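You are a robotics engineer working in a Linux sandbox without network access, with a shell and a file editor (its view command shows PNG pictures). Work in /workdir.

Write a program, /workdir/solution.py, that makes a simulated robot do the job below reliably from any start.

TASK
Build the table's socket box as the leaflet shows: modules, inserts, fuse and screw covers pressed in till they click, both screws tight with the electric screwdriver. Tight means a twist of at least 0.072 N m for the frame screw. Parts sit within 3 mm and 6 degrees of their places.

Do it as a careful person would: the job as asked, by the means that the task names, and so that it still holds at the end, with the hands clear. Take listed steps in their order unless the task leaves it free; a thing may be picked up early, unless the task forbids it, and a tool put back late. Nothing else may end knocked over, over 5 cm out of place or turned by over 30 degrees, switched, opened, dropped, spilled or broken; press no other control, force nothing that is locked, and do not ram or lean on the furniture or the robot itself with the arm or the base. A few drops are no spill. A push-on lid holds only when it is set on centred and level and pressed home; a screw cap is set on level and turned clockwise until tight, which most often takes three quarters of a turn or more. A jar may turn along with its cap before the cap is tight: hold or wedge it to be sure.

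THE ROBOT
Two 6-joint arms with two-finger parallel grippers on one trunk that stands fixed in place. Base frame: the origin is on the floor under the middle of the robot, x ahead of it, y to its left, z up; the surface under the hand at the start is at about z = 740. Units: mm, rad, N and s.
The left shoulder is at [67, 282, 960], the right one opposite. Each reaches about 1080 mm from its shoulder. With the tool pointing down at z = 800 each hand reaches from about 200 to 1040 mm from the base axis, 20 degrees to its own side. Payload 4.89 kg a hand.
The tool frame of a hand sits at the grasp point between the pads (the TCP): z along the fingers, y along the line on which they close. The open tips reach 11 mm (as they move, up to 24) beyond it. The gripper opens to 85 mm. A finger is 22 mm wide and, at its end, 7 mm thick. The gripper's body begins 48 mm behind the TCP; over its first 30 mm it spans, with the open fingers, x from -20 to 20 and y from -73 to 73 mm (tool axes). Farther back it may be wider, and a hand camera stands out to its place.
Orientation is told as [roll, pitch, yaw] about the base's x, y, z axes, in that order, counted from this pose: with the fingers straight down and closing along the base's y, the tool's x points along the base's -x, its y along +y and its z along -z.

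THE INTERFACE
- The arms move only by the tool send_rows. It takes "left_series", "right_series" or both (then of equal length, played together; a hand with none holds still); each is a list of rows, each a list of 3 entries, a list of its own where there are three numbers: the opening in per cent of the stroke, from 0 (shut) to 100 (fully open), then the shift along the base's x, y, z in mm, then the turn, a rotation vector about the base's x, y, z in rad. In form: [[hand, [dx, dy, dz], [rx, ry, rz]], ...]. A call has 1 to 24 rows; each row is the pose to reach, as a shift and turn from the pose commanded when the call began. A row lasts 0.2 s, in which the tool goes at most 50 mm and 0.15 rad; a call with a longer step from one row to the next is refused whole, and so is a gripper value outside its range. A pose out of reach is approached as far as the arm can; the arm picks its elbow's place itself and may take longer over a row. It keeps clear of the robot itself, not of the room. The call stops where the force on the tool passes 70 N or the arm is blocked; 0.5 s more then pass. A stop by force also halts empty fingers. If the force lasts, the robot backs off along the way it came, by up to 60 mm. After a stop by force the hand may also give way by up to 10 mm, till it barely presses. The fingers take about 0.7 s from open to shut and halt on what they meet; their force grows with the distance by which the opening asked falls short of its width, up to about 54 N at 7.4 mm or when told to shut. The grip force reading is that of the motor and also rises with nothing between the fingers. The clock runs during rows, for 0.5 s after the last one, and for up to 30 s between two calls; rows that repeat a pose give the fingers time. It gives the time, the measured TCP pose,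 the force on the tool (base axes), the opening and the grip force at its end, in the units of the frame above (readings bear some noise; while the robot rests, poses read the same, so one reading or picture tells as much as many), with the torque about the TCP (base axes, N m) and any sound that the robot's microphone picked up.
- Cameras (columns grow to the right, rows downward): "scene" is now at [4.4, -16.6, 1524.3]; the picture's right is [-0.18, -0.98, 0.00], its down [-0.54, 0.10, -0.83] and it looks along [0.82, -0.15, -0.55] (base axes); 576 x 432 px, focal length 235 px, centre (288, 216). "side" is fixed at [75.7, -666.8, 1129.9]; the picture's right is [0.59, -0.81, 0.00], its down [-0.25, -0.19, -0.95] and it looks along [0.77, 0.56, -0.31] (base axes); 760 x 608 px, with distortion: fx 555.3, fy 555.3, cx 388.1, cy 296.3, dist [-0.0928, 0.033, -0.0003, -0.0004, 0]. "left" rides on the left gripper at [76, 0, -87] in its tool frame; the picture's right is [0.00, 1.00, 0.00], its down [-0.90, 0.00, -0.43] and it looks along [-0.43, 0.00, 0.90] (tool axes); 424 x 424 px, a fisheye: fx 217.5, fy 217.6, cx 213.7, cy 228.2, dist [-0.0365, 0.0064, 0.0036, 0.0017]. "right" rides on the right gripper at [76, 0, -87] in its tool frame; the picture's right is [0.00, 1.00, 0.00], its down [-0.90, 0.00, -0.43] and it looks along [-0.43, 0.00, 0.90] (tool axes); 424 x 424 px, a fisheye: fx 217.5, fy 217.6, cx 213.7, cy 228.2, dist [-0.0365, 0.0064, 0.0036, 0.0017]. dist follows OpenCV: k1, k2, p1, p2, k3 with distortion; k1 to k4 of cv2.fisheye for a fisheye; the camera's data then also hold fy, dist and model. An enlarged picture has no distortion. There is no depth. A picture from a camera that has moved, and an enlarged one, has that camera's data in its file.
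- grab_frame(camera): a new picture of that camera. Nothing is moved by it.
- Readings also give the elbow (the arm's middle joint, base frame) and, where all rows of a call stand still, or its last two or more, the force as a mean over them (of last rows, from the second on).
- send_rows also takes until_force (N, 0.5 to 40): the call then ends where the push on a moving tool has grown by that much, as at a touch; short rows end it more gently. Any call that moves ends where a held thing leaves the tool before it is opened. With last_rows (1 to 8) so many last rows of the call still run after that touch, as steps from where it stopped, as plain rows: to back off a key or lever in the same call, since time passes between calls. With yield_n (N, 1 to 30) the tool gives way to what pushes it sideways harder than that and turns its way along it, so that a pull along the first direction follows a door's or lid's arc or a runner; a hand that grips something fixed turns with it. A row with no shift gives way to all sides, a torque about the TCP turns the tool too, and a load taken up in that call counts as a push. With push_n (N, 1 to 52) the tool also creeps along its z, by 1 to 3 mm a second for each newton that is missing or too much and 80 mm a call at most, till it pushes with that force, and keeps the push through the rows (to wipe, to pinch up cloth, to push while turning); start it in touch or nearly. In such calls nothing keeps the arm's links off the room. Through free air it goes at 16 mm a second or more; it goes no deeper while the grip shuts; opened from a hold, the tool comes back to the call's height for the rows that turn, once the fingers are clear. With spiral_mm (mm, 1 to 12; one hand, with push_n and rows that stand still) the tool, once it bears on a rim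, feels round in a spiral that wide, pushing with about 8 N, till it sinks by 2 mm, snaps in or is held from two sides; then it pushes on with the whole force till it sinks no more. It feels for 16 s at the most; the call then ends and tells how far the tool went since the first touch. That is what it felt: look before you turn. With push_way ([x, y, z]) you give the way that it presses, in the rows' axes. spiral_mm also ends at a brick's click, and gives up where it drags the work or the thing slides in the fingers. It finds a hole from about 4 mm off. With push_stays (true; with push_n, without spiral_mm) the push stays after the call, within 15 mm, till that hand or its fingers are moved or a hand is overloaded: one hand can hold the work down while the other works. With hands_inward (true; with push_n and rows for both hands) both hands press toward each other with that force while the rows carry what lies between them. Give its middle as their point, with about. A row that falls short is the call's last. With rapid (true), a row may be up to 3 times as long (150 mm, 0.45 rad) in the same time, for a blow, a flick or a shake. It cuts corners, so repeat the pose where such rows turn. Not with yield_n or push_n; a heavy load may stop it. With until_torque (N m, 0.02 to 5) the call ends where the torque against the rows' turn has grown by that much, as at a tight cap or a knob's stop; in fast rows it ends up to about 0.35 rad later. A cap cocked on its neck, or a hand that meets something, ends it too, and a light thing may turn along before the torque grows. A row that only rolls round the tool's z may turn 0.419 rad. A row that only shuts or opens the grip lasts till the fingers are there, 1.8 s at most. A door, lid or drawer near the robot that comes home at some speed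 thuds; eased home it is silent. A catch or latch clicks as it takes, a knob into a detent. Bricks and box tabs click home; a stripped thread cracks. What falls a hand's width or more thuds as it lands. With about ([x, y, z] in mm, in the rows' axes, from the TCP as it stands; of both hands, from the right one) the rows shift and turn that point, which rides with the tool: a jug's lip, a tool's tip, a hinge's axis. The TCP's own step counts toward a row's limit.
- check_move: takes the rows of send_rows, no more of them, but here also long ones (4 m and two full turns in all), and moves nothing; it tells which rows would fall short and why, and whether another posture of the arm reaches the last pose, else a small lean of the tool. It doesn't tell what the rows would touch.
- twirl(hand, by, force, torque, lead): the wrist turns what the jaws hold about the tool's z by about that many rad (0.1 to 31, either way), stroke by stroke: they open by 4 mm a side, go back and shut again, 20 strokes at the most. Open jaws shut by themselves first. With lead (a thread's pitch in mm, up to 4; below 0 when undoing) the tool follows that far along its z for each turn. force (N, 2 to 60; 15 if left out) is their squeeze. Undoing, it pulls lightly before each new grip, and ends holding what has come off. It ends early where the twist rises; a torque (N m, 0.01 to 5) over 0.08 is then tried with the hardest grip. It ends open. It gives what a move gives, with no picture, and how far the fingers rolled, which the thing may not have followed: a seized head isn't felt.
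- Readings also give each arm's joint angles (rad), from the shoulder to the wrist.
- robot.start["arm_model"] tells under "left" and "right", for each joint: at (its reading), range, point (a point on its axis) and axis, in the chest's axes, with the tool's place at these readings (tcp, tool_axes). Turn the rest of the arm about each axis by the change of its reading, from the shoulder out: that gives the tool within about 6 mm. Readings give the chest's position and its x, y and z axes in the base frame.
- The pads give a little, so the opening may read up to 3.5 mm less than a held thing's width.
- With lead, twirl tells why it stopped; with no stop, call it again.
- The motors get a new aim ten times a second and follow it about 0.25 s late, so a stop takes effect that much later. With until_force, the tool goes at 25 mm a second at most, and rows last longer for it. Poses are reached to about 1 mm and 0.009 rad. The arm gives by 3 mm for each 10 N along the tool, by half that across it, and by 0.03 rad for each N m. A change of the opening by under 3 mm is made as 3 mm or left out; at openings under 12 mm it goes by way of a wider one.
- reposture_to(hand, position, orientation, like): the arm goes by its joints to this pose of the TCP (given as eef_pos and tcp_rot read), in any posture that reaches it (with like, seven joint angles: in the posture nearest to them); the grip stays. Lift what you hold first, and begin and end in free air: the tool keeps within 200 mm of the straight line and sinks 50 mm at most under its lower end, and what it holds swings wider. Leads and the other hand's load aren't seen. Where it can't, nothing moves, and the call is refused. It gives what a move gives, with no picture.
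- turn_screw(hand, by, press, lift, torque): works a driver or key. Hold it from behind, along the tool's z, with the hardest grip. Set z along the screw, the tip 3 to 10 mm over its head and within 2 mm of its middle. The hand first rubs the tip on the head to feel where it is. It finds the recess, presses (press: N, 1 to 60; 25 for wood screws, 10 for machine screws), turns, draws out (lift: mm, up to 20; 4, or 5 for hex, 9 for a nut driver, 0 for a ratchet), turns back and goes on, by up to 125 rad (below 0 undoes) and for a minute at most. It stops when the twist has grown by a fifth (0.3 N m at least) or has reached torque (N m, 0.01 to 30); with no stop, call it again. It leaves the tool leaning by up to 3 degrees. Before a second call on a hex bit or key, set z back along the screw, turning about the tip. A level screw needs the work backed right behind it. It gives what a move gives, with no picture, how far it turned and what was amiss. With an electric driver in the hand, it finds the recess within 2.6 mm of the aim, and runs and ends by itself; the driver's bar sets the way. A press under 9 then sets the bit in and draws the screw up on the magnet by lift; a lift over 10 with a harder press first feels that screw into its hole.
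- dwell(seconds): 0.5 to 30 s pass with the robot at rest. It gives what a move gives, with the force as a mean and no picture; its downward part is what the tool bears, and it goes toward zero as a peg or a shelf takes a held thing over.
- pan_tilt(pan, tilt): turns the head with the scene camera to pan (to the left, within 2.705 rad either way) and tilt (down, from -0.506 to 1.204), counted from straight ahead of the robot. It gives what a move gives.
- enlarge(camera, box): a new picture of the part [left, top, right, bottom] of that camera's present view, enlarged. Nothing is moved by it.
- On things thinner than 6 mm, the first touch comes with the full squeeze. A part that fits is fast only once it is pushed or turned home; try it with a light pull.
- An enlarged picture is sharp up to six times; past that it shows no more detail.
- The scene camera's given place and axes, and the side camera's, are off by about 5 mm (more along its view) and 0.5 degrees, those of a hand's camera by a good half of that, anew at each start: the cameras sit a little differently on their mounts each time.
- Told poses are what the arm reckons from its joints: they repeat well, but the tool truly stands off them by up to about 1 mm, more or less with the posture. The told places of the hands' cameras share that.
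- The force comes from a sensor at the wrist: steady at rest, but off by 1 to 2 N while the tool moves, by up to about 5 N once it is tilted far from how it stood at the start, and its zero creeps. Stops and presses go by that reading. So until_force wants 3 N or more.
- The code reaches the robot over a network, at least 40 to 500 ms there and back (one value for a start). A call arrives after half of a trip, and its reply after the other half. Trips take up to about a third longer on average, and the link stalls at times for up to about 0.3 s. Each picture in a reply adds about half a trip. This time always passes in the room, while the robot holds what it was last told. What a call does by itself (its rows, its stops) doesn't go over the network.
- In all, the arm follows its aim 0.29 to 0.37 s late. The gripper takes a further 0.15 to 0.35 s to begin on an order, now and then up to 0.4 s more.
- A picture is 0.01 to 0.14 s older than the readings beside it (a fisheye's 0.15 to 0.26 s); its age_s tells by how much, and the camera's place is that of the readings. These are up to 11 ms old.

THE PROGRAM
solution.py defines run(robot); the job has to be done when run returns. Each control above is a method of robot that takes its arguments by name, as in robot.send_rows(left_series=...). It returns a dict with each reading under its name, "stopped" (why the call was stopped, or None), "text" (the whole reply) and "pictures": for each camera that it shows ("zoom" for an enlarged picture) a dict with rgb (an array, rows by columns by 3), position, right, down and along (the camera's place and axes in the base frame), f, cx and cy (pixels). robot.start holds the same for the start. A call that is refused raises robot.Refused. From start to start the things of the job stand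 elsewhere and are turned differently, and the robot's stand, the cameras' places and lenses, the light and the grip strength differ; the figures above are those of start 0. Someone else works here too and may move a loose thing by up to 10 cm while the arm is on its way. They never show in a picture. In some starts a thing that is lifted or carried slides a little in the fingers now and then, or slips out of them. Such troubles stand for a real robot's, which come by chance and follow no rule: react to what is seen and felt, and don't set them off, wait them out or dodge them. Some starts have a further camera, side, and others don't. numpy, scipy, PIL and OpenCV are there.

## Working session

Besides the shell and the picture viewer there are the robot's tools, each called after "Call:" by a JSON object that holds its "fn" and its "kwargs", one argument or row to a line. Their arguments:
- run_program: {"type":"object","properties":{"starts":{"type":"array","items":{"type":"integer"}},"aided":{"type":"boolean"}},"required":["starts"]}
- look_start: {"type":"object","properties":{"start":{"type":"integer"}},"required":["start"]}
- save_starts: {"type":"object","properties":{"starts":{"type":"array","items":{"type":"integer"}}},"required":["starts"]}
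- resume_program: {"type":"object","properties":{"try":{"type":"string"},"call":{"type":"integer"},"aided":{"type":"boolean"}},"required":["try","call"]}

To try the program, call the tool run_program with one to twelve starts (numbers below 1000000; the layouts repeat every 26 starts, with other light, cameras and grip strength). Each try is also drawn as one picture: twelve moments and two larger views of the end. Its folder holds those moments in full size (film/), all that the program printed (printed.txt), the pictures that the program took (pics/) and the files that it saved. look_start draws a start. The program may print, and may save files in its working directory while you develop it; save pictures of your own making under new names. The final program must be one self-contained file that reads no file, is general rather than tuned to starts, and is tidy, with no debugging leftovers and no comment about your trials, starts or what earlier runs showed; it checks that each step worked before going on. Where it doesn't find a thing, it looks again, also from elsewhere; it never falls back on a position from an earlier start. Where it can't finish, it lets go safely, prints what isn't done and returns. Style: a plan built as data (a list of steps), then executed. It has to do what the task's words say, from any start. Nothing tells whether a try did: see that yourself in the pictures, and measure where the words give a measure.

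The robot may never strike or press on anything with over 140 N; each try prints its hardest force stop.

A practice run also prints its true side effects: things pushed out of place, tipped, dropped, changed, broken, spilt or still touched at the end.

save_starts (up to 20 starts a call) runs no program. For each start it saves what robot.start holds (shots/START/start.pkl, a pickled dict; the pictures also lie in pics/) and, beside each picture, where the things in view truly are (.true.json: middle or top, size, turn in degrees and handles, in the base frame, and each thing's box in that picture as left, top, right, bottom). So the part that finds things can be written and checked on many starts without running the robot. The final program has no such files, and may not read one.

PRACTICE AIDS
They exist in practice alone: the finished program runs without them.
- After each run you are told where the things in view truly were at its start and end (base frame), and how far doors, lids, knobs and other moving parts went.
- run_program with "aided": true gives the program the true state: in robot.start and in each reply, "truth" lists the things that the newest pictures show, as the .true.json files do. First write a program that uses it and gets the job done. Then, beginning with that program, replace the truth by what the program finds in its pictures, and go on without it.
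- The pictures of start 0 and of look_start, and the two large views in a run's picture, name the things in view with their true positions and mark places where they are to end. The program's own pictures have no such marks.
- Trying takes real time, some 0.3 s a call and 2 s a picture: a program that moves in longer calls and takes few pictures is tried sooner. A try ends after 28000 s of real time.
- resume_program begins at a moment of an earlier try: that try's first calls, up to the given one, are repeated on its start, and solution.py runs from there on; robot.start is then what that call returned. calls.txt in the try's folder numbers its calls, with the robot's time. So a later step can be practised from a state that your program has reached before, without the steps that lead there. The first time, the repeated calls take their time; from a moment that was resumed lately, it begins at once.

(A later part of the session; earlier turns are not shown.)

View /workdir/pics/m.png

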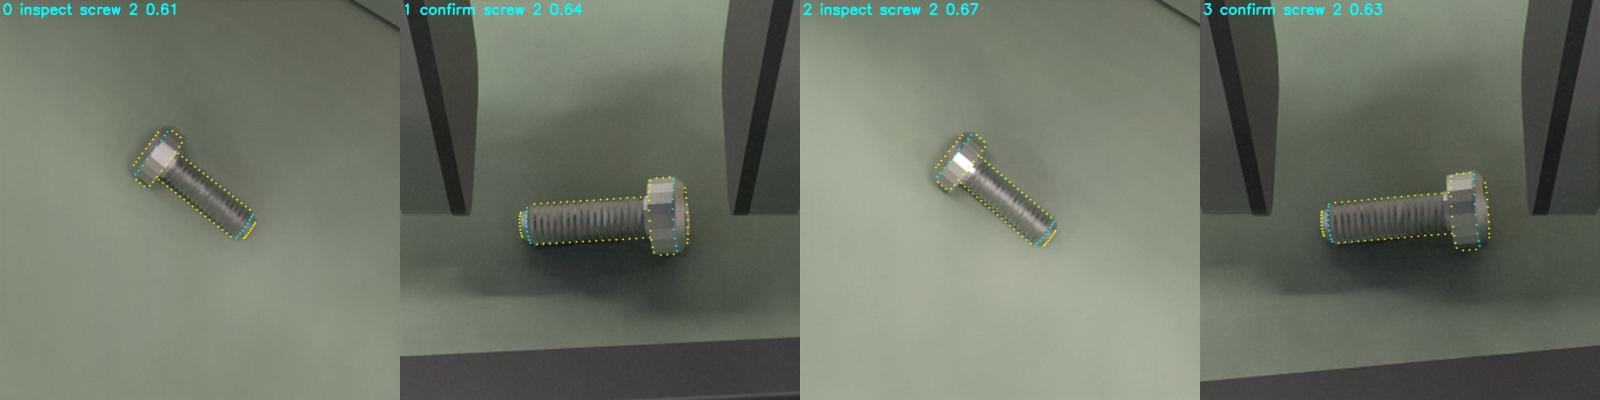

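```bash
cd /workdir && wc -l src/*.py && cat src/05_dev.py src/10_geometry.py src/20_robot.py
```

```text
    62 src/05_dev.py
    92 src/10_geometry.py
   219 src/20_robot.py
   212 src/30_shapes.py
   257 src/35_parts.py
   392 src/40_vision.py
    73 src/50_motion.py
   202 src/55_bench.py
   172 src/60_grasp.py
   329 src/70_skills.py
    61 src/80_plan.py
  2071 total
VERBOSE = 1
def note(text, level=1):
    if level <= VERBOSE: print(text)
def describe(m):
    def lean(t): return round(math.degrees(math.acos(min(1,-t[2,2])))*(1 if t[2,0]>=0 else -1))
    return f"{m.side[0]} w{m.grasp.widths:.0f} {lean(m.source@m.grasp.tools)}>{lean(m.target@m.grasp.tools)} c{m.cost:.1f}"+("" if m.arrives else f" via {m.target[:2,3].round(0)} z{m.target[2,2]:.0f}")
SHOTS = []
def shot(label, view, shape, guess, place):
    import pickle
    p = view.picture
    im = cv2.resize((255 * (p.rgb / 255.) ** 0.75).astype('u1'), None, fx=1.5, fy=1.5, interpolation=cv2.INTER_CUBIC)
    pts, ac, w = view.outline(shape, place)
    for q, ww in zip(p.project(pts), w):
        cv2.circle(im, tuple(np.round(((q + .5) * 1.5 - .5) * 8).astype(int)), 7, (255, 255, 0) if ww > 0.5 else (0, 255, 255), -1, cv2.LINE_AA, 3)
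    im = np.ascontiguousarray(im[::-1, ::-1]); n = len(SHOTS); SHOTS.append(label)
    cv2.putText(im, f'{n} {label}', (4, 22), 0, 0.75, (0, 255, 255), 2)
    cv2.imwrite(f'd{n:03d}.jpg', im[:, :, ::-1], [cv2.IMWRITE_JPEG_QUALITY, 85])
    pickle.dump(dict(label=label, picture=dict(rgb=p.rgb, place=p.place, f=p.f, centre=p.centre, tool=p.tool, opening=p.opening, table=p.table),
                     blockers=(view.blockers.poses, view.blockers.halves), edges=shape.edges.astype('f4'), spots=shape.spots.astype('f4'), colours=shape.colours,
                     boxes=(shape.boxes.poses, shape.boxes.halves), guess=guess, place=place), open(f'd{n:03d}.pkl', 'wb'))
    return n
def note(text, level=1):
    open('trace.txt', 'a').write(text + '\n')
    if level <= VERBOSE: print(text)
def trace(arm, goal, rows, options):
    note(f"      {arm.side[0]} n{len(rows)} d{np.round(rows[-1][1], 1)} at {arm.tool[:3, 3].round(1)} err {(arm.tool - goal)[:3, 3].round(2)} {(1000 * turn_vector(arm.tool[:3, :3] @ goal[:3, :3].T)).round(0)} F{arm.force.round(0)} w{arm.opening} {options or ''} {arm.stopped or ''} {[l for l in arm.text.splitlines() if l.startswith('heard')] or ''}", 9)
class Counting:
    def __init__(s, robot, n=0): s._r, s.n, s.start, s.Refused, s.last = robot, n, robot.start, robot.Refused, robot.start
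    def __getattr__(s, name):
        f = getattr(s._r, name)
        def g(**k):
            r = f(**k); s.n += 1; s.last = r
            for t in r.get('truth') or []: TRUTH[t['name'] + str(t.get('id', ''))] = t
            return r
        return g
TRUTH = {}
def checkpoint(b, label):
    import pickle
    n = b.arms['left'].robot.n
    st = dict(things={k: (None if t.base is None else getattr(t.base, 'name', None) or t.base.side, t.seat) for k, t in b.things.items()},
              arms={s: {k: (v.name if k == 'held' and v else v) for k, v in a.__dict__.items() if k != 'robot'} for s, a in b.arms.items()},
              on_table=b.top.on_table, n=n, flags={k: {f: v for f, v in t.__dict__.items() if f not in ('kind', 'base', 'seat')} for k, t in b.things.items()})
    pickle.dump(st, open(f'ck{n}.pkl', 'wb')); note(f'ck {n} {label}', 2)
def restore(robot, run, n):
    import pickle, glob
    st = pickle.load(open(glob.glob(f'/workdir/runs/{run}*/ck{n}.pkl')[-1], 'rb'))
    robot = Counting(robot, n)
    b = Bench.__new__(Bench); b.things = {k: Thing(k) for k in THINGS}; b.arms = {}
    for s, d in st['arms'].items():
        a = b.arms[s] = Arm.__new__(Arm); a.__dict__.update(d); a.robot = robot; a.heard = ''; a.held = a.held and b.things[a.held]
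    for k, (base, seat) in st['things'].items():
        b[k].base, b[k].seat = base and (b.things.get(base) or b.arms[base]), seat
    for k, f in st.get('flags', {}).items(): b[k].__dict__.update(f)
    b.top = TopView.__new__(TopView); b.top.on_table = st['on_table']
    return b
def true_of(arm, thing, place):
    ts = arm.robot.last.get('truth') or []
    ts = [t for t in ts if 'centre' in t]
    if not ts: return ''
    t = min(ts, key=lambda t: np.linalg.norm(np.array(t['centre']) - place[:3, 3]))
    d = np.array(t['centre']) - place[:3, 3]
    return f"true-est {d.round(1)} tilt {t.get('tilt')}/{np.degrees(np.arccos(np.clip(place[2, 2], -1, 1))):.0f}" if np.linalg.norm(d) < 25 else ''
import itertools
import math
from collections import Counter
from contextlib import suppress
from dataclasses import astuple, dataclass, field
from functools import lru_cache

import cv2
import numpy as np
from scipy.spatial.transform import Rotation

cv2.setNumThreads(1)

# ----------------------------------------------------------------------------
# Geometry: poses are 4 x 4 matrices in the base frame, in mm and rad
# ----------------------------------------------------------------------------

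X, Y, Z = np.eye(3)
TABLE = 740.0


class Trouble(Exception):
    """A step did not go as planned; the caller may look again and retry."""


def unit(v):
    v = np.asarray(v, float)
    return v / np.maximum(np.linalg.norm(v, axis=-1, keepdims=True), 1e-12)


def turn(vector):
    return Rotation.from_rotvec(np.asarray(vector, float)).as_matrix()


def turn_vector(matrix):
    return Rotation.from_matrix(matrix).as_rotvec()


def pose(position=(0, 0, 0), axes=None):
    position = np.asarray(position, float)
    axes = np.eye(3) if axes is None else np.asarray(axes, float)
    out = np.zeros(np.broadcast_shapes(position.shape[:-1], axes.shape[:-2]) + (4, 4))
    out[..., :3, :3], out[..., :3, 3], out[..., 3, 3] = axes, position, 1
    return out


def inverse(t):
    back = np.swapaxes(t[..., :3, :3], -1, -2)
    return pose(-(back @ t[..., :3, 3:])[..., 0], back)


def apply(t, points):
    return np.asarray(points, float) @ np.swapaxes(t[..., :3, :3], -1, -2) + t[..., None, :3, 3]


def point_of(t, point):
    return t[..., :3, :3] @ np.asarray(point, float) + t[..., :3, 3]


def shifted(t, shift):
    return pose(t[..., :3, 3] + shift, t[..., :3, :3])


def twisted(t, twist, pivot):
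    """The pose t, turned about the pivot and shifted; twist = (shift, turn)."""
    spin = turn(twist[3:])
    return pose(spin @ (t[:3, 3] - pivot) + pivot + twist[:3], spin @ t[:3, :3])


def between(a, b, share):
    """The pose that lies this share of the way from a to b."""
    twist = np.concatenate([b[:3, 3] - a[:3, 3], turn_vector(b[:3, :3] @ a[:3, :3].T)])
    return twisted(a, share * twist, a[:3, 3])


def gap(a, b):
    """Distance and angle between two poses."""
    return (np.linalg.norm(a[:3, 3] - b[:3, 3]),
            np.linalg.norm(turn_vector(a[:3, :3] @ b[:3, :3].T)))


def heading(angle):
    return np.stack([np.cos(angle), np.sin(angle), np.zeros_like(angle)], -1)


def tool_axes(closing, pointing):
    """Tool axes from the fingers' closing line and the way they point."""
    closing, pointing = np.broadcast_arrays(unit(closing), unit(pointing))
    return np.stack([np.cross(closing, pointing), closing, pointing], -1)


DOWN = tool_axes(Y, -Z)


# ----------------------------------------------------------------------------
# The robot: kinematics, body, motion and cameras
# ----------------------------------------------------------------------------

SIDES = {"right": 1.0, "left": -1.0}
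ARM_BASE = np.array([60.0, -420.0, 960.0])      # of the right arm; the left is its mirror image
UPPER_ARM, FOREARM, SIDE_STEP, WRIST_LINK, TOOL_LENGTH = 425.0, 392.0, 134.0, 100.0, 242.0
MAX_STRETCH, MAX_ROLL = 808.0, 2.95
STROKE, PAD_HALF = 85.0, 11.0


def tip_length(opening):
    """How far the finger tips reach beyond the TCP at this opening."""
    return math.sqrt(57.15 ** 2 - (opening / 2 - 5.5) ** 2) - 32.3


class Posture:
    """The arm's posture for one or many tool poses, elbow up and wrist ahead."""

    def __init__(self, side, tools):
        flip = np.array([1, SIDES[side], 1])
        pointing, back = tools[..., :3, 2] * flip, tools[..., :3, 0] * flip
        wrist = tools[..., :3, 3] * flip - TOOL_LENGTH * pointing - ARM_BASE
        radius = np.maximum(np.hypot(wrist[..., 0], wrist[..., 1]), SIDE_STEP + 1)
        swing = np.arctan2(wrist[..., 1], wrist[..., 0]) - np.arcsin(SIDE_STEP / radius)
        ahead, inward = heading(swing), heading(swing + math.pi / 2)
        link = unit(np.cross(pointing, inward))
        knuckle = wrist - WRIST_LINK * link
        out, up = (knuckle * ahead).sum(-1), knuckle[..., 2]
        self.stretch = np.hypot(out, up)
        cosine = (UPPER_ARM ** 2 + self.stretch ** 2 - FOREARM ** 2) / (2 * UPPER_ARM * self.stretch)
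        lift = np.arctan2(up, out) + np.arccos(np.clip(cosine, -1, 1))
        elbow = UPPER_ARM * (np.cos(lift)[..., None] * ahead + np.sin(lift)[..., None] * Z)
        self.roll = np.arctan2(-(back * np.cross(pointing, link)).sum(-1), -(back * link).sum(-1))
        pitch = np.arctan2(link[..., 2], (link * ahead).sum(-1))
        self.ok = ((self.stretch < MAX_STRETCH) & (out > 180) & (np.abs(self.roll) < MAX_ROLL)
                   & (np.abs((pointing * inward).sum(-1)) < 0.9) & (pitch > -1.1) & (pitch < 1.5))
        forearm_end = knuckle - SIDE_STEP * inward
        joints = [wrist, wrist - 30 * pointing, wrist - 50 * link, knuckle + 25 * inward,
                  knuckle - 20 * inward, knuckle - 75 * inward]
        joints += [forearm_end + (elbow - forearm_end) * k for k in (0, 0.12, 0.24, 0.36, 0.5)]
        self.centres = (np.stack(joints, -2) + ARM_BASE) * flip
        self.radii = np.array([45, 45, 45, 50, 50, 50, 52, 50, 50, 50, 50.0])


def rolled_tools(side, positions, pointings, rolls):
    """Tool poses from their places, the way they point and the last joint's angle."""
    pointings = unit(pointings)
    tools = pose(positions, tool_axes(np.cross(pointings, X + 0.3 * Z), pointings))
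    extra = (rolls - Posture(side, tools).roll) * SIDES[side]
    return tools @ pose(axes=turn(extra[..., None] * Z))


@lru_cache(None)
def hand_balls(opening):
    """The gripper as balls (x, y, z, radius) in the tool frame; the first 28 are the pads."""
    half, tip, balls = opening / 2, tip_length(opening), []
    for sign in (-1, 1):
        for y in (half + 1.5, half + 5.5):
            balls += [(x, sign * y, tip - 1.5, 1.5) for x in (-9.9, 0, 9.9)]
            balls += [(x, sign * y, tip - z, 1.5) for x in (-9.9, 9.9) for z in (10, 20)]
    crank = 0.56 - math.asin((half - 5.5) / 57.15)
    coupler = np.linspace((half + 25.5, tip - 51), (30.6 + 31.8 * math.cos(crank), 31.8 * math.sin(crank) - 83.3), 5)
    for sign in (-1, 1):
        balls += [(x, sign * (half + 8), tip - z, 5) for x in (-5, 5) for z in (11, 21, 31)]
        balls += [(x, sign * (half + 7.5), tip - 44.5, 8) for x in (-13, 0, 13)]
        balls += [(x, sign * y, z, 10) for x in (-7, 7) for y, z in coupler]
    balls += [(0, 0, -72, 24), (0, -24, -80, 22), (0, 24, -80, 22), (-42, 0, -98, 21)]
    balls += [(0, 0, z, 42) for z in (-128, -160, -195)]
    balls += [(82, 0, -98, 23), (52, 0, -113, 12)]
    return np.array(balls, float)


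@dataclass
class Picture:
    """An undistorted picture; `place` is the camera's pose (x right, y down, z along)."""
    rgb: np.ndarray
    place: np.ndarray
    f: float
    centre: np.ndarray
    tool: np.ndarray = None         # the pose and opening of the hand that took it
    opening: float = STROKE
    table: np.ndarray = None        # the table's colour as this camera sees it
    cache: dict = field(default_factory=dict)

    @property
    def eye(self):
        return self.place[:3, 3]

    def project(self, points):
        local = (np.asarray(points, float) - self.eye) @ self.place[:3, :3]
        return self.f * local[..., :2] / np.maximum(local[..., 2:], 1.0) + self.centre

    def on_level(self, pixels, z):
        """Where the rays of these pixels meet the height z."""
        flat = (np.asarray(pixels, float) - self.centre) / self.f
        rays = np.concatenate([flat, np.ones(flat.shape[:-1] + (1,))], -1) @ self.place[:3, :3].T
        return self.eye + rays * (z - self.eye[2]) / np.minimum(rays[..., 2:], -1e-3)

    def inside(self, pixels, border=3):
        size = np.array(self.rgb.shape[1::-1])
        return ((pixels >= border) & (pixels < size - 1 - border)).all(-1)

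    def scale(self, point):
        """Pixels to the millimetre at this point."""
        return self.f / max((point - self.eye) @ self.place[:3, 2], 1.0)


def camera_place(data):
    axes = np.stack([data["right"], data["down"], data["along"]], 1)
    return pose(data["position"], Rotation.from_matrix(axes).as_matrix())


class Arm:
    """One arm, with its gripper and its camera."""

    def __init__(self, robot, side):
        self.robot, self.side = robot, side
        self.lens = robot.start["pictures"][side]
        self.asked_opening = STROKE
        self.heard = ""
        self._read(robot.start)
        self.aim, self.readings = self.tool, 1
        self.mount = inverse(self.tool) @ camera_place(self.lens)
        self.camera_fix = np.eye(4)         # from the told to the true place of the camera
        self.table = None                   # the table's colour as this camera sees it
        self.held = None                    # the thing between the fingers

    @property
    def place(self):
        return self.tool

    def _read(self, reply):
        get = lambda name: reply[f"{self.side}_{name}"]
        self.tool = pose(get("eef_pos"), Rotation.from_euler("xyz", get("tcp_rot")).as_matrix() @ DOWN)
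        self.force = np.array(get("wrist_force"))
        self.opening = get("grip_width")
        self.stopped, self.text = reply["stopped"], reply["text"]
        self.heard += "".join(line for line in reply["text"].split("\n") if line.startswith("heard"))

    def call(self, control, **arguments):
        self._read(getattr(self.robot, control)(**arguments))

    def send(self, tools, **options):
        """Plays these tool poses as rows; False if the call was stopped."""
        for first in range(0, len(tools), 20):
            part = tools[first:first + 20]
            rows = [[round(100 * self.asked_opening / STROKE, 2),
                     (t[:3, 3] - self.aim[:3, 3]).round(3).tolist(),
                     turn_vector(t[:3, :3] @ self.aim[:3, :3].T).round(5).tolist()] for t in part]
            self.call("send_rows", **{f"{self.side}_series": rows}, **options)
            trace(self, part[-1], rows, options)
            # The commanded pose isn't told: the readings since the last stop are averaged for it.
            distance, angle = gap(part[-1], self.tool)
            lost = self.stopped or "push_n" in options or distance > 2.5 or angle > 0.03
            self.readings = 1 if lost else min(self.readings + 1, 6)
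            self.aim = between(part[-1], self.tool, 1 / self.readings)
            if self.stopped:
                return False
        return True

    def line(self, goal, step=30.0, **options):
        """Moves straight to the goal, by rows of at most `step` mm."""
        distance, angle = gap(goal, self.aim)
        count = max(1, math.ceil(distance / step), math.ceil(angle / 0.12))
        return self.send([between(self.aim, goal, (k + 1) / count) for k in range(count)] + [goal], **options)

    def reach(self, goal, step=10.0):
        """Moves straight to the goal, also out of a push, in which the arm has given way."""
        for _ in range(6):
            if not self.line(goal, step) and (self.held or "left the tool" not in self.stopped):
                break
            if gap(goal, self.tool)[0] < 2.5:
                return
        raise Trouble(f"the {self.side} arm did not get through ({self.stopped})")

    def rise(self, height, step=10.0):
        self.reach(shifted(self.aim, height * Z), step)

    def feel(self, depth, step=1.5, force=4.0):
        """Goes gently down by `depth` mm; True if it touched something on the way."""
        return not self.line(shifted(self.aim, -depth * Z), step, until_force=force)

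    def touch(self, depth, step=1.5, force=3.0):
        """The tool's height where it meets something within `depth` mm, felt till that repeats; else None."""
        goal, lowest = shifted(self.aim, -depth * Z), np.inf
        while not self.line(goal, step, until_force=force):
            if self.tool[2, 3] > lowest - 0.5:
                return min(lowest, self.tool[2, 3])
            lowest, step = self.tool[2, 3], 0.6
        return None

    def push(self, force, rows=5, **options):
        """Presses straight down with this force."""
        self.send([self.aim] * rows, push_n=force, push_way=[0, 0, -1], **options)

    def grip(self, opening):
        """Opens or shuts the fingers, and gives the width that they come to."""
        self.asked_opening = float(np.clip(opening, 0, STROKE))
        self.send([self.aim])
        return self.opening

    def camera(self, tool):
        return tool @ self.mount @ self.camera_fix

    def photo(self, point, radius):
        """An enlarged picture of the ball with this radius round the point."""
        local = point_of(inverse(self.camera(self.tool)), point)
        angle = math.atan2(math.hypot(*local[:2]), local[2])
        half = np.clip(self.lens["f"] * math.atan(radius / np.linalg.norm(local)), 36, 110)
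        away = min(self.lens["f"] * angle * (1 - 0.035 * angle ** 2), 215 - 1.3 * half)
        spot = away * unit(local[:2]) + [self.lens["cx"], self.lens["cy"]]
        spot = np.clip(spot, half, np.array(self.lens["rgb"].shape[1::-1]) - half)
        box = [int(v) for v in (*(spot - half), *(spot + half))]
        data = self.robot.enlarge(camera=self.side, box=box)["pictures"]["zoom"]
        return Picture(np.asarray(data["rgb"]), self.camera(self.tool), data["f"],
                       np.array([data["cx"], data["cy"]]) - 0.5, self.tool, self.opening, self.table)
```

```bash
cd /workdir && cat src/30_shapes.py src/35_parts.py
```

```text
# ----------------------------------------------------------------------------
# Shapes: the edges, colours and bulk of things, in their own frames
# ----------------------------------------------------------------------------

class Boxes:
    """Solid boxes, which block the view and the way."""

    def __init__(self, poses=(), halves=()):
        self.poses, self.halves = np.reshape(poses, (-1, 4, 4)), np.reshape(halves, (-1, 3))

    @staticmethod
    def between(low, high, axes=None):
        box = Boxes(pose(np.add(low, high) / 2), np.abs(np.subtract(high, low)) / 2)
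        return box.moved(pose(axes=axes))

    def __add__(self, other):
        return Boxes(np.concatenate([self.poses, other.poses]), np.concatenate([self.halves, other.halves]))

    def moved(self, t):
        return Boxes(t @ self.poses, self.halves)

    def grown(self, by):
        return Boxes(self.poses, np.maximum(self.halves + by, 0.01))

    def corners(self):
        signs = np.array(list(itertools.product((-1, 1), repeat=3)))
        return apply(self.poses, self.halves[:, None] * signs)

    def points(self, spacing=16.0):
        """Points throughout the boxes, their corners among them."""
        grids = [itertools.product(*(np.linspace(-h, h, 2 + int(2 * h / spacing)) for h in half)) for half in self.halves]
        return np.vstack([apply(box, list(points)) for box, points in zip(self.poses, grids)])

    def near(self, points, distance):
        """Those boxes that may come within this distance of the points."""
        points, corners = np.reshape(points, (-1, 3)), self.corners()
        keep = ((corners.min(1) < points.max(0) + distance) & (corners.max(1) > points.min(0) - distance)).all(1)
        return Boxes(self.poses[keep], self.halves[keep])

    def distance(self, points, limit=70.0):
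        """From each point to the nearest box, up to the limit; below zero inside one."""
        flat = points.reshape(-1, 3)
        least = np.array(np.broadcast_to(limit, points.shape[:-1]), float).ravel()
        close, corners = np.arange(len(flat)), self.corners()
        for k in np.argsort(-corners[..., 2].max(1)):
            low, high, box = corners[k].min(0), corners[k].max(0), self.poses[k]
            some = close = close[flat[close, 2] - least[close] < high[2]]
            for axis in (1, 0):
                some = some[np.abs(flat[some, axis] - box[axis, 3]) < (high - low)[axis] / 2 + least[some]]
            beyond = np.abs((flat[some] - box[:3, 3]) @ box[:3, :3]) - self.halves[k]
            outside = np.linalg.norm(np.maximum(beyond, 0), axis=1)
            least[some] = np.minimum(least[some], outside + np.minimum(beyond.max(1), 0))
        return least.reshape(points.shape[:-1])

    def hide(self, points, eye):
        """Which of the points are hidden from the eye."""
        if not len(self.poses) or not len(points):
            return np.zeros(len(points), bool)
        back = inverse(self.poses)
        start = apply(back, points)
        rays = point_of(back, eye)[:, None] - start
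        rays = np.where(np.abs(rays) < 1e-9, 1e-9, rays)
        middle, spread = -start / rays, self.halves[:, None] / np.abs(rays)
        enter, leave = (middle - spread).max(-1), (middle + spread).min(-1)
        return ((enter < leave) & (leave > 0) & (enter < 1)).any(0)


def rectangle(half_x, half_y, x=0.0, y=0.0):
    return np.array([(-half_x, -half_y), (half_x, -half_y), (half_x, half_y), (-half_x, half_y)]) + (x, y)


def circle(radius, x=0.0, y=0.0):
    """A polygon whose sides touch the circle at their middles."""
    corners = heading(np.arange(24) * math.tau / 24)[:, :2]
    return corners * radius / math.cos(math.pi / 24) + (x, y)


def within(outline, point, margin):
    return cv2.pointPolygonTest(np.float32(outline), (float(point[0]), float(point[1])), True) > margin


class Shape:
    """A thing as the camera and the fingers meet it.

    edges: rows of the centre of the rounding (3), the direction (3), the normals of the two
    faces (3 each), the rounding's radius, and how clear the edge is when both faces show.
    spots: rows of a point on the surface (3) and its normal (3); colours: what each looks like.
    tells: the point, normal and colour of those spots that show which way round it lies.
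    """

    def __init__(self, spacing):
        self.spacing = spacing
        self.edges, self.spots, self.colours = np.zeros((0, 14)), np.zeros((0, 6)), np.zeros(0, "U12")
        self.boxes, self.tells = Boxes(), []

    @property
    def middle(self):
        return (self.edges[:, :3].min(0) + self.edges[:, :3].max(0)) / 2

    @property
    def size(self):
        return np.linalg.norm(np.ptp(self.edges[:, :3], axis=0))

    def edge(self, a, b, first, second, rounding=0.0, crease=None, inset=0.0):
        a, b, first, second = (np.asarray(v, float) for v in (a, b, first, second))
        length, way = np.linalg.norm(b - a) - 2 * inset, unit(b - a)
        count = max(1, round(length / self.spacing))
        start = a + inset * way - rounding * (first + second) / (1 + first @ second)
        crease = 1 / (1 + 3 * rounding ** 2) if crease is None else crease
        rows = [[*(start + way * length * (k + 0.5) / count), *way, *first, *second, rounding, crease]
                for k in range(count)]
        self.edges = np.vstack([self.edges, rows])
        return self

    def spot(self, point, normal, colour):
        self.spots = np.vstack([self.spots, [*point, *normal]])
        self.colours = np.append(self.colours, colour)
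        return self

    def tell(self, point, normal, colour):
        self.tells.append((np.array(point, float), normal, colour))
        return self

    @staticmethod
    def sides(outline, z):
        corners = np.column_stack([outline, np.full(len(outline), z)])
        return [(a, b, unit(np.cross(b - a, Z))) for a, b in zip(corners, np.roll(corners, -1, 0))]

    def rim(self, outline, z, up=1, outward=1, rounding=0.0):
        """The edge round a level face, or (outward -1) round a hole or (0) a print on it."""
        for a, b, normal in self.sides(outline, z):
            self.edge(a, b, up * Z, outward * normal if outward else up * Z, rounding,
                      inset=0 if len(outline) > 20 else rounding + 0.3)
        return self

    def face(self, outline, z, colour, up=1, margin=1.0):
        low, high = outline.min(0) + 1.5 * margin, outline.max(0) - 1.5 * margin
        counts = np.maximum(((high - low) / (2 * self.spacing)).round().astype(int) + 1, 2)
        for point in itertools.product(*map(np.linspace, low, high, counts)):
            if within(outline, point, margin / 2):
                self.spot((*point, z), up * Z, colour)
        return self

    def walls(self, outline, low, high, colour, rounding=0.0):
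        sides = self.sides(outline, 0)
        for (a, b, normal), (_, _, following) in zip(sides, sides[1:] + sides[:1]):
            if np.cross(normal, following)[2] > 0:
                self.edge(b + low * Z, b + high * Z, normal, following, rounding, inset=rounding + 0.3)
            count = max(1, round(np.linalg.norm(b - a) / (4 * self.spacing)))
            for k, level in itertools.product(range(count if colour else 0), (0.3, 0.7)):
                self.spot(a + (b - a) * (k + 0.5) / count + (low + level * (high - low)) * Z, normal, colour)
        return self

    def prism(self, outline, low, high, colour, rounding=0.0):
        self.rim(outline, high, 1, 1, rounding).rim(outline, low, -1, 1, rounding)
        self.face(outline, high, colour).face(outline, low, colour, -1)
        return self.walls(outline, low, high, colour, rounding)

    def solid(self, low, high, axes=None):
        self.boxes += Boxes.between(low, high, axes)
        return self

    def block(self, half_x, half_y, low, high, colour, rounding=0.0):
        self.prism(rectangle(half_x, half_y), low, high, colour, rounding)
        return self.solid((-half_x, -half_y, low), (half_x, half_y, high))

    def turned(self, profile, colour):
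        """A body of revolution about z; the profile gives (radius, z) from the bottom up."""
        profile = np.array(profile, float)
        normals = unit(np.diff(profile, axis=0)[:, ::-1] * (1, -1))
        for (radius, z), below, above in zip(profile[1:], normals, normals[1:]):
            bend = below[0] * above[1] - below[1] * above[0]
            for a, b, out in self.sides(circle(radius), z) if bend > 0 else ():
                self.edge(a, b, below[0] * out + below[1] * Z, above[0] * out + above[1] * Z, crease=bend ** 4)
        for (radius, low), (upper, high), normal in zip(profile, profile[1:], normals):
            count = round(math.hypot(upper - radius, high - low) / (2 * self.spacing))
            for k, out in itertools.product((np.arange(count) + 0.5) / max(count, 1), heading(np.arange(10) * 0.628)):
                self.spot((radius + k * (upper - radius)) * out + (low + k * (high - low)) * Z,
                          normal[0] * out + normal[1] * Z, colour)
            for angle in np.arange(4) * math.pi / 2 if radius == upper else ():
                first, second = heading(angle), heading(angle + math.pi / 2)
                corner = radius * (first + second)
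                self.edge(corner + low * Z, corner + high * Z, first, second, radius, crease=0, inset=0.2)
                self.solid((-0.92 * radius, -0.38 * radius, low), (0.92 * radius, 0.38 * radius, high),
                           turn(angle / 2 * Z))
        return self

    def blank(self, outline, z):
        """Leaves open what this part of the top face looks like."""
        keep = [normal_z < 0.9 or abs(height - z) > 4 or not within(outline, (x, y), -1)
                for x, y, height, _, _, normal_z in self.spots]
        self.spots, self.colours = self.spots[keep], self.colours[keep]
        return self

    def mark(self, outline, z, colour=None, hole=False):
        """A print on the top face, or a hole in it."""
        self.blank(outline, z).rim(outline, z, outward=-1 if hole else 0)
        return self.face(outline, z, colour) if colour else self

    def add(self, other, place):
        """Takes in another shape, which stands at this place."""
        for name in ("edges", "spots"):
            rows = getattr(other, name).copy()
            for first in range(0, min(12, rows.shape[1]), 3):
                rows[:, first:first + 3] = rows[:, first:first + 3] @ place[:3, :3].T
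            rows[:, :3] += place[:3, 3]
            setattr(self, name, np.vstack([getattr(self, name), rows]))
        self.colours = np.concatenate([self.colours, other.colours])
        self.boxes += other.boxes.moved(place)
        return self


# ----------------------------------------------------------------------------
# The parts. Each stands in its own frame as it does in the finished box:
# x to the right as seen from the FRONT label, z up, the origin in its middle
# ----------------------------------------------------------------------------

BAYS = 49.0 * (np.arange(6) - 2.5)
SCREW_X, POCKET_X, FUSE_X, SLOT_X = 155.0, 10.5, 11.0, 173.5
RECESS = 4.2        # how deep the driver's bit goes into a screw's head
LEFT_INSERTS = {"grey carrier": "blue insert", "beige carrier": "purple insert"}


def housing_shape():
    end = np.array([(179, -28), (179, -10.5), (173.5, -10.5), (173.5, -15.5), (164.5, -15.5),
                    (164.5, 15.5), (173.5, 15.5), (173.5, 10.5), (179, 10.5), (179, 28)])
    outline = np.vstack([end, -end])
    shape = Shape(2.0).solid((-179, -28, -20), (179, 28, -12))
    for a, b, normal in shape.sides(outline, 20):
        shape.edge(a, b, Z, normal, inset=0.3)
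    shape.walls(rectangle(179, 28), -20, 20, None).face(outline, 20, "aluminium")
    for x in BAYS:
        shape.mark(rectangle(23, 23, x), 20, "aluminium", hole=True)
    for x in BAYS[1:] - 24.5:
        shape.solid((x - 1.5, -28, -20), (x + 1.5, 28, 20))
    for sign in (-1, 1):
        shape.mark(circle(2.7, sign * SCREW_X), 20, hole=True)
        shape.solid((-179, sign * 23, -20), (179, sign * 28, 20))
        shape.solid((sign * 145.5, -28, -20), (sign * 179, 28, 20))
    for x in (-139, -145, -133, -87, -81, -75):
        shape.tell((x, -28, 2.5), -Y, "yellow").tell((-x, 28, 2.5), Y, "not yellow")
    return shape


def frame_shape():
    shape = Shape(2.0).prism(rectangle(179, 28), -5.5, 5.5, "black", 0.6)
    window = rectangle(146.5, 23.4)
    shape.mark(window, 5.5, hole=True).rim(window, -5.5, -1, -1)
    for sign in (-1, 1):
        shape.mark(circle(3.25, sign * SCREW_X), 5.5, hole=True)
        shape.solid((-179, sign * 23.4, -5.5), (179, sign * 28, 5.5))
        shape.solid((sign * 146.5, -28, -5.5), (sign * 179, 28, 5.5))
        for x in np.linspace(-140, 140, 40):
            shape.spot((x, sign * 25.6, 5.5), Z, "black")
    return shape


def module_shape(colour):
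    shape, top, foot = Shape(2.0), rectangle(22.5, 22.5), rectangle(22.2, 22.2)
    shape.rim(top, 22, rounding=0.3).face(top, 22, colour).walls(top, -6.5, 22, colour, 0.3)
    shape.rim(foot, -22, -1, 1, 1.8).face(foot, -22, colour, -1).walls(foot, -22, -6.5, colour, 1.8)
    return shape.solid((-22.2, -22.2, -22), (22.2, 22.2, 6)).solid((-22.5, -22.5, -6.5), (22.5, 22.5, 22))


def switch_shape():
    shape = module_shape("black").mark(rectangle(7, 13, -10.3), 25, "red")
    return shape.mark(circle(6.5, FUSE_X), 22, hole=True).solid((-17.3, -13, 22), (-3.3, 13, 25))


def mains_shape():
    shape = module_shape("white").mark(circle(19.5), 22, "white", hole=True)
    shape.boxes = Boxes.between((-22.2, -22.2, -22), (22.2, 22.2, 6.5))
    for angle in np.arange(4) * math.pi / 2:
        shape.solid((19.5, -22.5, -6.5), (22.5, 22.5, 22), turn(angle * Z))
        shape.solid((19.5, -8, 6.5), (23.5, 8, 22), turn((angle + math.pi / 4) * Z))
        shape.tell(9.5 * heading(angle) + 6.5 * Z, Z, "white" if angle % math.pi else "hole")
    return shape


def charger_shape():
    shape = module_shape("teal")
    for y in (-7.7, 7.7):
        shape.mark(rectangle(8, 3, 0, y), 22, "not teal").tell((0, y, 22), Z, "not teal").tell((y, 0, 22), Z, "teal")
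    return shape


def carrier_shape(colour):
    shape = module_shape(colour)
    for x in (-POCKET_X, POCKET_X):
        shape.mark(rectangle(7.95, 8.95, x), 22, "hole", hole=True)
    return shape


def tee_shape(colour):
    half = np.array([(-8.5, -15), (-0.5, -15), (-0.5, -10), (8.5, -10)])
    shape = Shape(1.2).prism(np.vstack([half, half[::-1] * (1, -1)]), -13, 13, colour, 1.0)
    return shape.solid((-8.5, -15, -13), (-0.5, 15, 13)).solid((-0.5, -10, -13), (8.5, 10, 13))


def insert_shape(colour):
    shape = Shape(1.2).block(7.5, 8.5, -13, 13, colour, 1.3).blank(rectangle(6, 7), 13)
    for x, y in rectangle(1.0, 1.5):
        shape.tell((x, y, 13), Z, "not " + colour).tell((x, y, -13), -Z, colour)
    return shape


def fuse_shape():
    shape = Shape(1.2).turned([(2.7, -12), (4.7, -12), (6, -10.2), (6, 13), (5, 14), (0, 14)], "orange")
    shape.turned([(0, -14), (1.7, -14), (2.7, -13), (2.7, -12)], "steel")
    for x, y in rectangle(0.8, 0.8):
        shape.tell((x, y, 14), Z, "orange").tell((x, y, -14), -Z, "not orange")
    return shape


def screw_shape():
    profile = [(0, -10), (1.6, -10), (2.4, -9), (2.4, 5.8), (4.5, 5.8), (4.5, 8.5), (3.5, 9.5), (0, 9.5)]
    return Shape(0.8).turned(profile, "steel")


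def cover_shape():
    return Shape(0.8).turned([(0, -5), (7.6, -5), (7.6, -1.71), (7.7, -1.7), (7.7, 3.5), (4.6, 4.6), (0, 5)], "white")


def finger_shape():
    """The two pads of the open gripper, in the tool frame."""
    shape, tip = Shape(1.0), tip_length(STROKE)
    for sign in (-1, 1):
        inner, strip, outer = (sign * (STROKE / 2 + y) for y in (0.44, 2.03, 7.1))
        root = tip - 37.03
        shape.edge((-PAD_HALF, inner, root), (-PAD_HALF, inner, tip - 7), -X, -sign * Y)
        for y in (strip, outer):
            shape.edge((PAD_HALF, y, root), (PAD_HALF, y, tip - 7), X, X)
        shape.edge((PAD_HALF, strip, root), (PAD_HALF, outer, root), X, X, inset=0.5)
        shape.edge((PAD_HALF, inner, tip), (PAD_HALF, outer, tip), X, Z, 4.03, crease=0, inset=0.8)
    return shape


def leaflet_shape():
    """The lower part of the leaning leaflet; x runs along its foot."""
    back = turn(-0.44 * X)
    sheet = Shape(8.0).edge((-210, 0, 0), (210, 0, 0), -Y, -Y)
    for x in (-210, 210):
        sheet.edge((x, 0, 0), (x, 0, 100), -Y, -Y)
    for x, z in itertools.product(np.linspace(-200, 200, 25), (6, 20, 35)):
        sheet.spot((x, 0, z), -Y, "white")
    shape = Shape(8.0).add(sheet, pose(axes=back)).solid((-212, 0, 0), (212, 60, 297), back)
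    return shape.solid((-212, 50, 0), (212, 200, 20))


def block_shape():
    shape = Shape(3.0).block(57, 17.5, -7.5, 7.5, "wood")
    for x, radius in ((-41.3, 2.7), (0, 2.7), (41.3, 6.3)):
        shape.mark(circle(radius, x), 7.5, hole=True)
    return shape


def stand_shape():
    return Shape(3.0).block(52.5, 35, -35, 35, "wood", 0.3).mark(circle(5.3), 35, hole=True)


BIT = 112.5      # how far the tip of the driver's bit lies under its body


def driver_shape():
    """The electric screwdriver, from the tip of its bit; the red end of its bar points along -y."""
    shape = Shape(2.0).block(20.9, 20.9, BIT, BIT + 108, "orange", 5.7)
    shape.turned([(3, BIT - 25), (6.3, BIT - 25), (13.3, BIT - 17.5), (13.3, BIT)], "black")
    shape.add(Shape(1.0).turned([(2.9, 7.5), (2.9, 22), (3.1, 22.5), (3.1, BIT - 25)], "steel"), pose())
    for sign in (-1, 1):
        shape.edge((sign * 0.4, 0, 0), (sign * 2.9, 0, 7.5), unit(sign * X - Y), unit(sign * X + Y))
    return shape.add(Shape(1.5).block(4, 10, BIT - 13.7, BIT - 5.3, "red", 0.6), pose([0, -21, 0]))


@dataclass
class Hold:
    """Two faces to grip: how far apart, where (a box between them), and how much of them (mm2)."""
    closing: np.ndarray
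    width: float
    low: tuple
    high: tuple
    area: float
    cost: float = 0.0


UPRIGHT, ON_ITS_BACK, ON_ITS_SIDE = np.eye(3), turn(math.pi / 2 * Y), turn(math.pi / 2 * X)
END_FOR_END, SCREW_REST = turn(math.pi * X), turn(math.radians(81) * Y)


@dataclass(eq=False)
class Kind:
    """One kind of part."""
    shape: Shape
    symmetry: int = 1           # how many turns about its z leave it the same; 0 if it is round
    holds: tuple = ()
    rests: tuple = (UPRIGHT,)   # the ways in which it may be set down, the usual one first
    twin: np.ndarray = None     # a turn after which it looks much the same, but for its tells
    sink: float = 0.0           # how far it goes down from the rim of its place till it is home
    guided: float = 0.0         # how far of that the fingers must take it
    tops: tuple = ()            # the points at which it is pressed home
    pressing: float = 0.0       # the opening of the fingers that press it
    clicks: bool = True
    seen: float = 0.5           # the least score of a picture that shows it

    def height(self, axes):
        """How high its origin is above the table when it rests with these axes."""
        edges = self.shape.edges
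        return -(edges[:, :3] @ axes[2] - edges[:, 12]).min()

    def rested(self, place):
        """The pose nearest to this one in which it lies still on the table."""
        ups = np.vstack([rest[2] @ self.alike()[:, :3, :3] for rest in self.rests]) @ place[:3, :3].T
        up = ups[ups[:, 2].argmax()]
        axes = turn(unit(np.cross(up, Z)) * math.acos(min(up[2], 1))) @ place[:3, :3]
        return pose([*place[:2, 3], TABLE + self.height(axes)], axes)

    def swing(self, place):
        """By how much its heading may have been mistaken."""
        if self.symmetry == 0 and abs(place[2, 2]) > 0.9:
            return 0.0
        return math.pi if self.shape.size < 150 else 16 / self.shape.size

    def alike(self):
        """The turns that leave it the same."""
        count = self.symmetry or 24
        return pose(axes=turn(np.arange(count)[:, None] * math.tau / count * Z))


def module(shape, symmetry=2, top=22.0, pressing=0.0):
    holds = (Hold(Y, 45, (-22, 0, -6), (22, 0, 22), 280), Hold(X, 45, (0, -22, -6), (0, 22, 22), 280))
    return Kind(shape, symmetry, holds, twin=turn(math.pi / 2 * Z), sink=32, guided=16, tops=(top * Z,), pressing=pressing)


def tee(colour):
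    holds = (Hold(X, 17, (0, -9, -12), (0, 9, 12), 170), Hold(Y, 30, (-8, 0, -12), (-1, 0, 12), 80, 0.1))
    return Kind(tee_shape(colour), 1, holds, sink=26, guided=10, tops=(13 * Z,), clicks=False)


def insert(colour):
    holds = (Hold(Y, 17, (-7, 0, -12), (7, 0, 12), 130), Hold(X, 15, (0, -8, -12), (0, 8, 12), 140),
             Hold(Z, 26, (-7, -8, 0), (7, 8, 0), 150))
    return Kind(insert_shape(colour), 2, holds, (ON_ITS_BACK, UPRIGHT), END_FOR_END, sink=23, guided=9, tops=(13 * Z,))


KINDS = {
    "leaflet": Kind(leaflet_shape()),
    "stand": Kind(stand_shape(), 2),
    "block": Kind(block_shape()),
    "driver": Kind(driver_shape(), 1, (Hold(X, 42, (0, -15, BIT + 62), (0, 15, BIT + 102), 600),), sink=65.5, guided=65.5),
    "housing": Kind(housing_shape(), 1, twin=turn(math.pi * Z),
                    holds=(Hold(Y, 56, (-11, 0, -18), (11, 0, 20), 550), Hold(X, 3, (0, -12, -5), (0, 12, 20), 300, 0.5))),
    "frame": Kind(frame_shape(), 2, (Hold(Y, 56, (-11, 0, -5), (11, 0, 5), 200),
                                     Hold(Y, 4.6, (-11, 25.7, -5), (11, 25.7, 5), 200)),
                  sink=12, guided=12, tops=((-168, 0, 5.5), (168, 0, 5.5)), clicks=False),
    "switch": module(switch_shape(), 1, pressing=32),
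    "mains": module(mains_shape(), top=6.5),
    "charger": module(charger_shape()),
    "grey carrier": module(carrier_shape("grey")),
    "beige carrier": module(carrier_shape("beige")),
    "inlet": tee("black"),
    "grommet": tee("red"),
    "fuse": Kind(fuse_shape(), 0, (Hold(Y, 12, (0, 0, -10), (0, 0, 13), 11), Hold(Z, 28, (-2, -2, 0), (2, 2, 0), 25, 1.0)),
                 (ON_ITS_BACK,), END_FOR_END, sink=22, guided=8, tops=(14 * Z,)),
    "cover": Kind(cover_shape(), 0, (Hold(Y, 15.4, (-1, 0, -2), (1, 0, 3), 18),), sink=3.7, guided=3.7, tops=(5 * Z,)),
    "screw": Kind(screw_shape(), 0, (Hold(Y, 9, (-1.5, 0, 5.5), (1.5, 0, 8.5), 16), Hold(SCREW_REST.T @ X, 19.5, (-1, -1, 0), (1, 1, 0), 9, 1.0)),
                  (SCREW_REST,), sink=11.6, guided=4, seen=0.4),
    **{f"{colour} insert": insert(colour) for colour in ("blue", "yellow", "purple", "green")},
}
```

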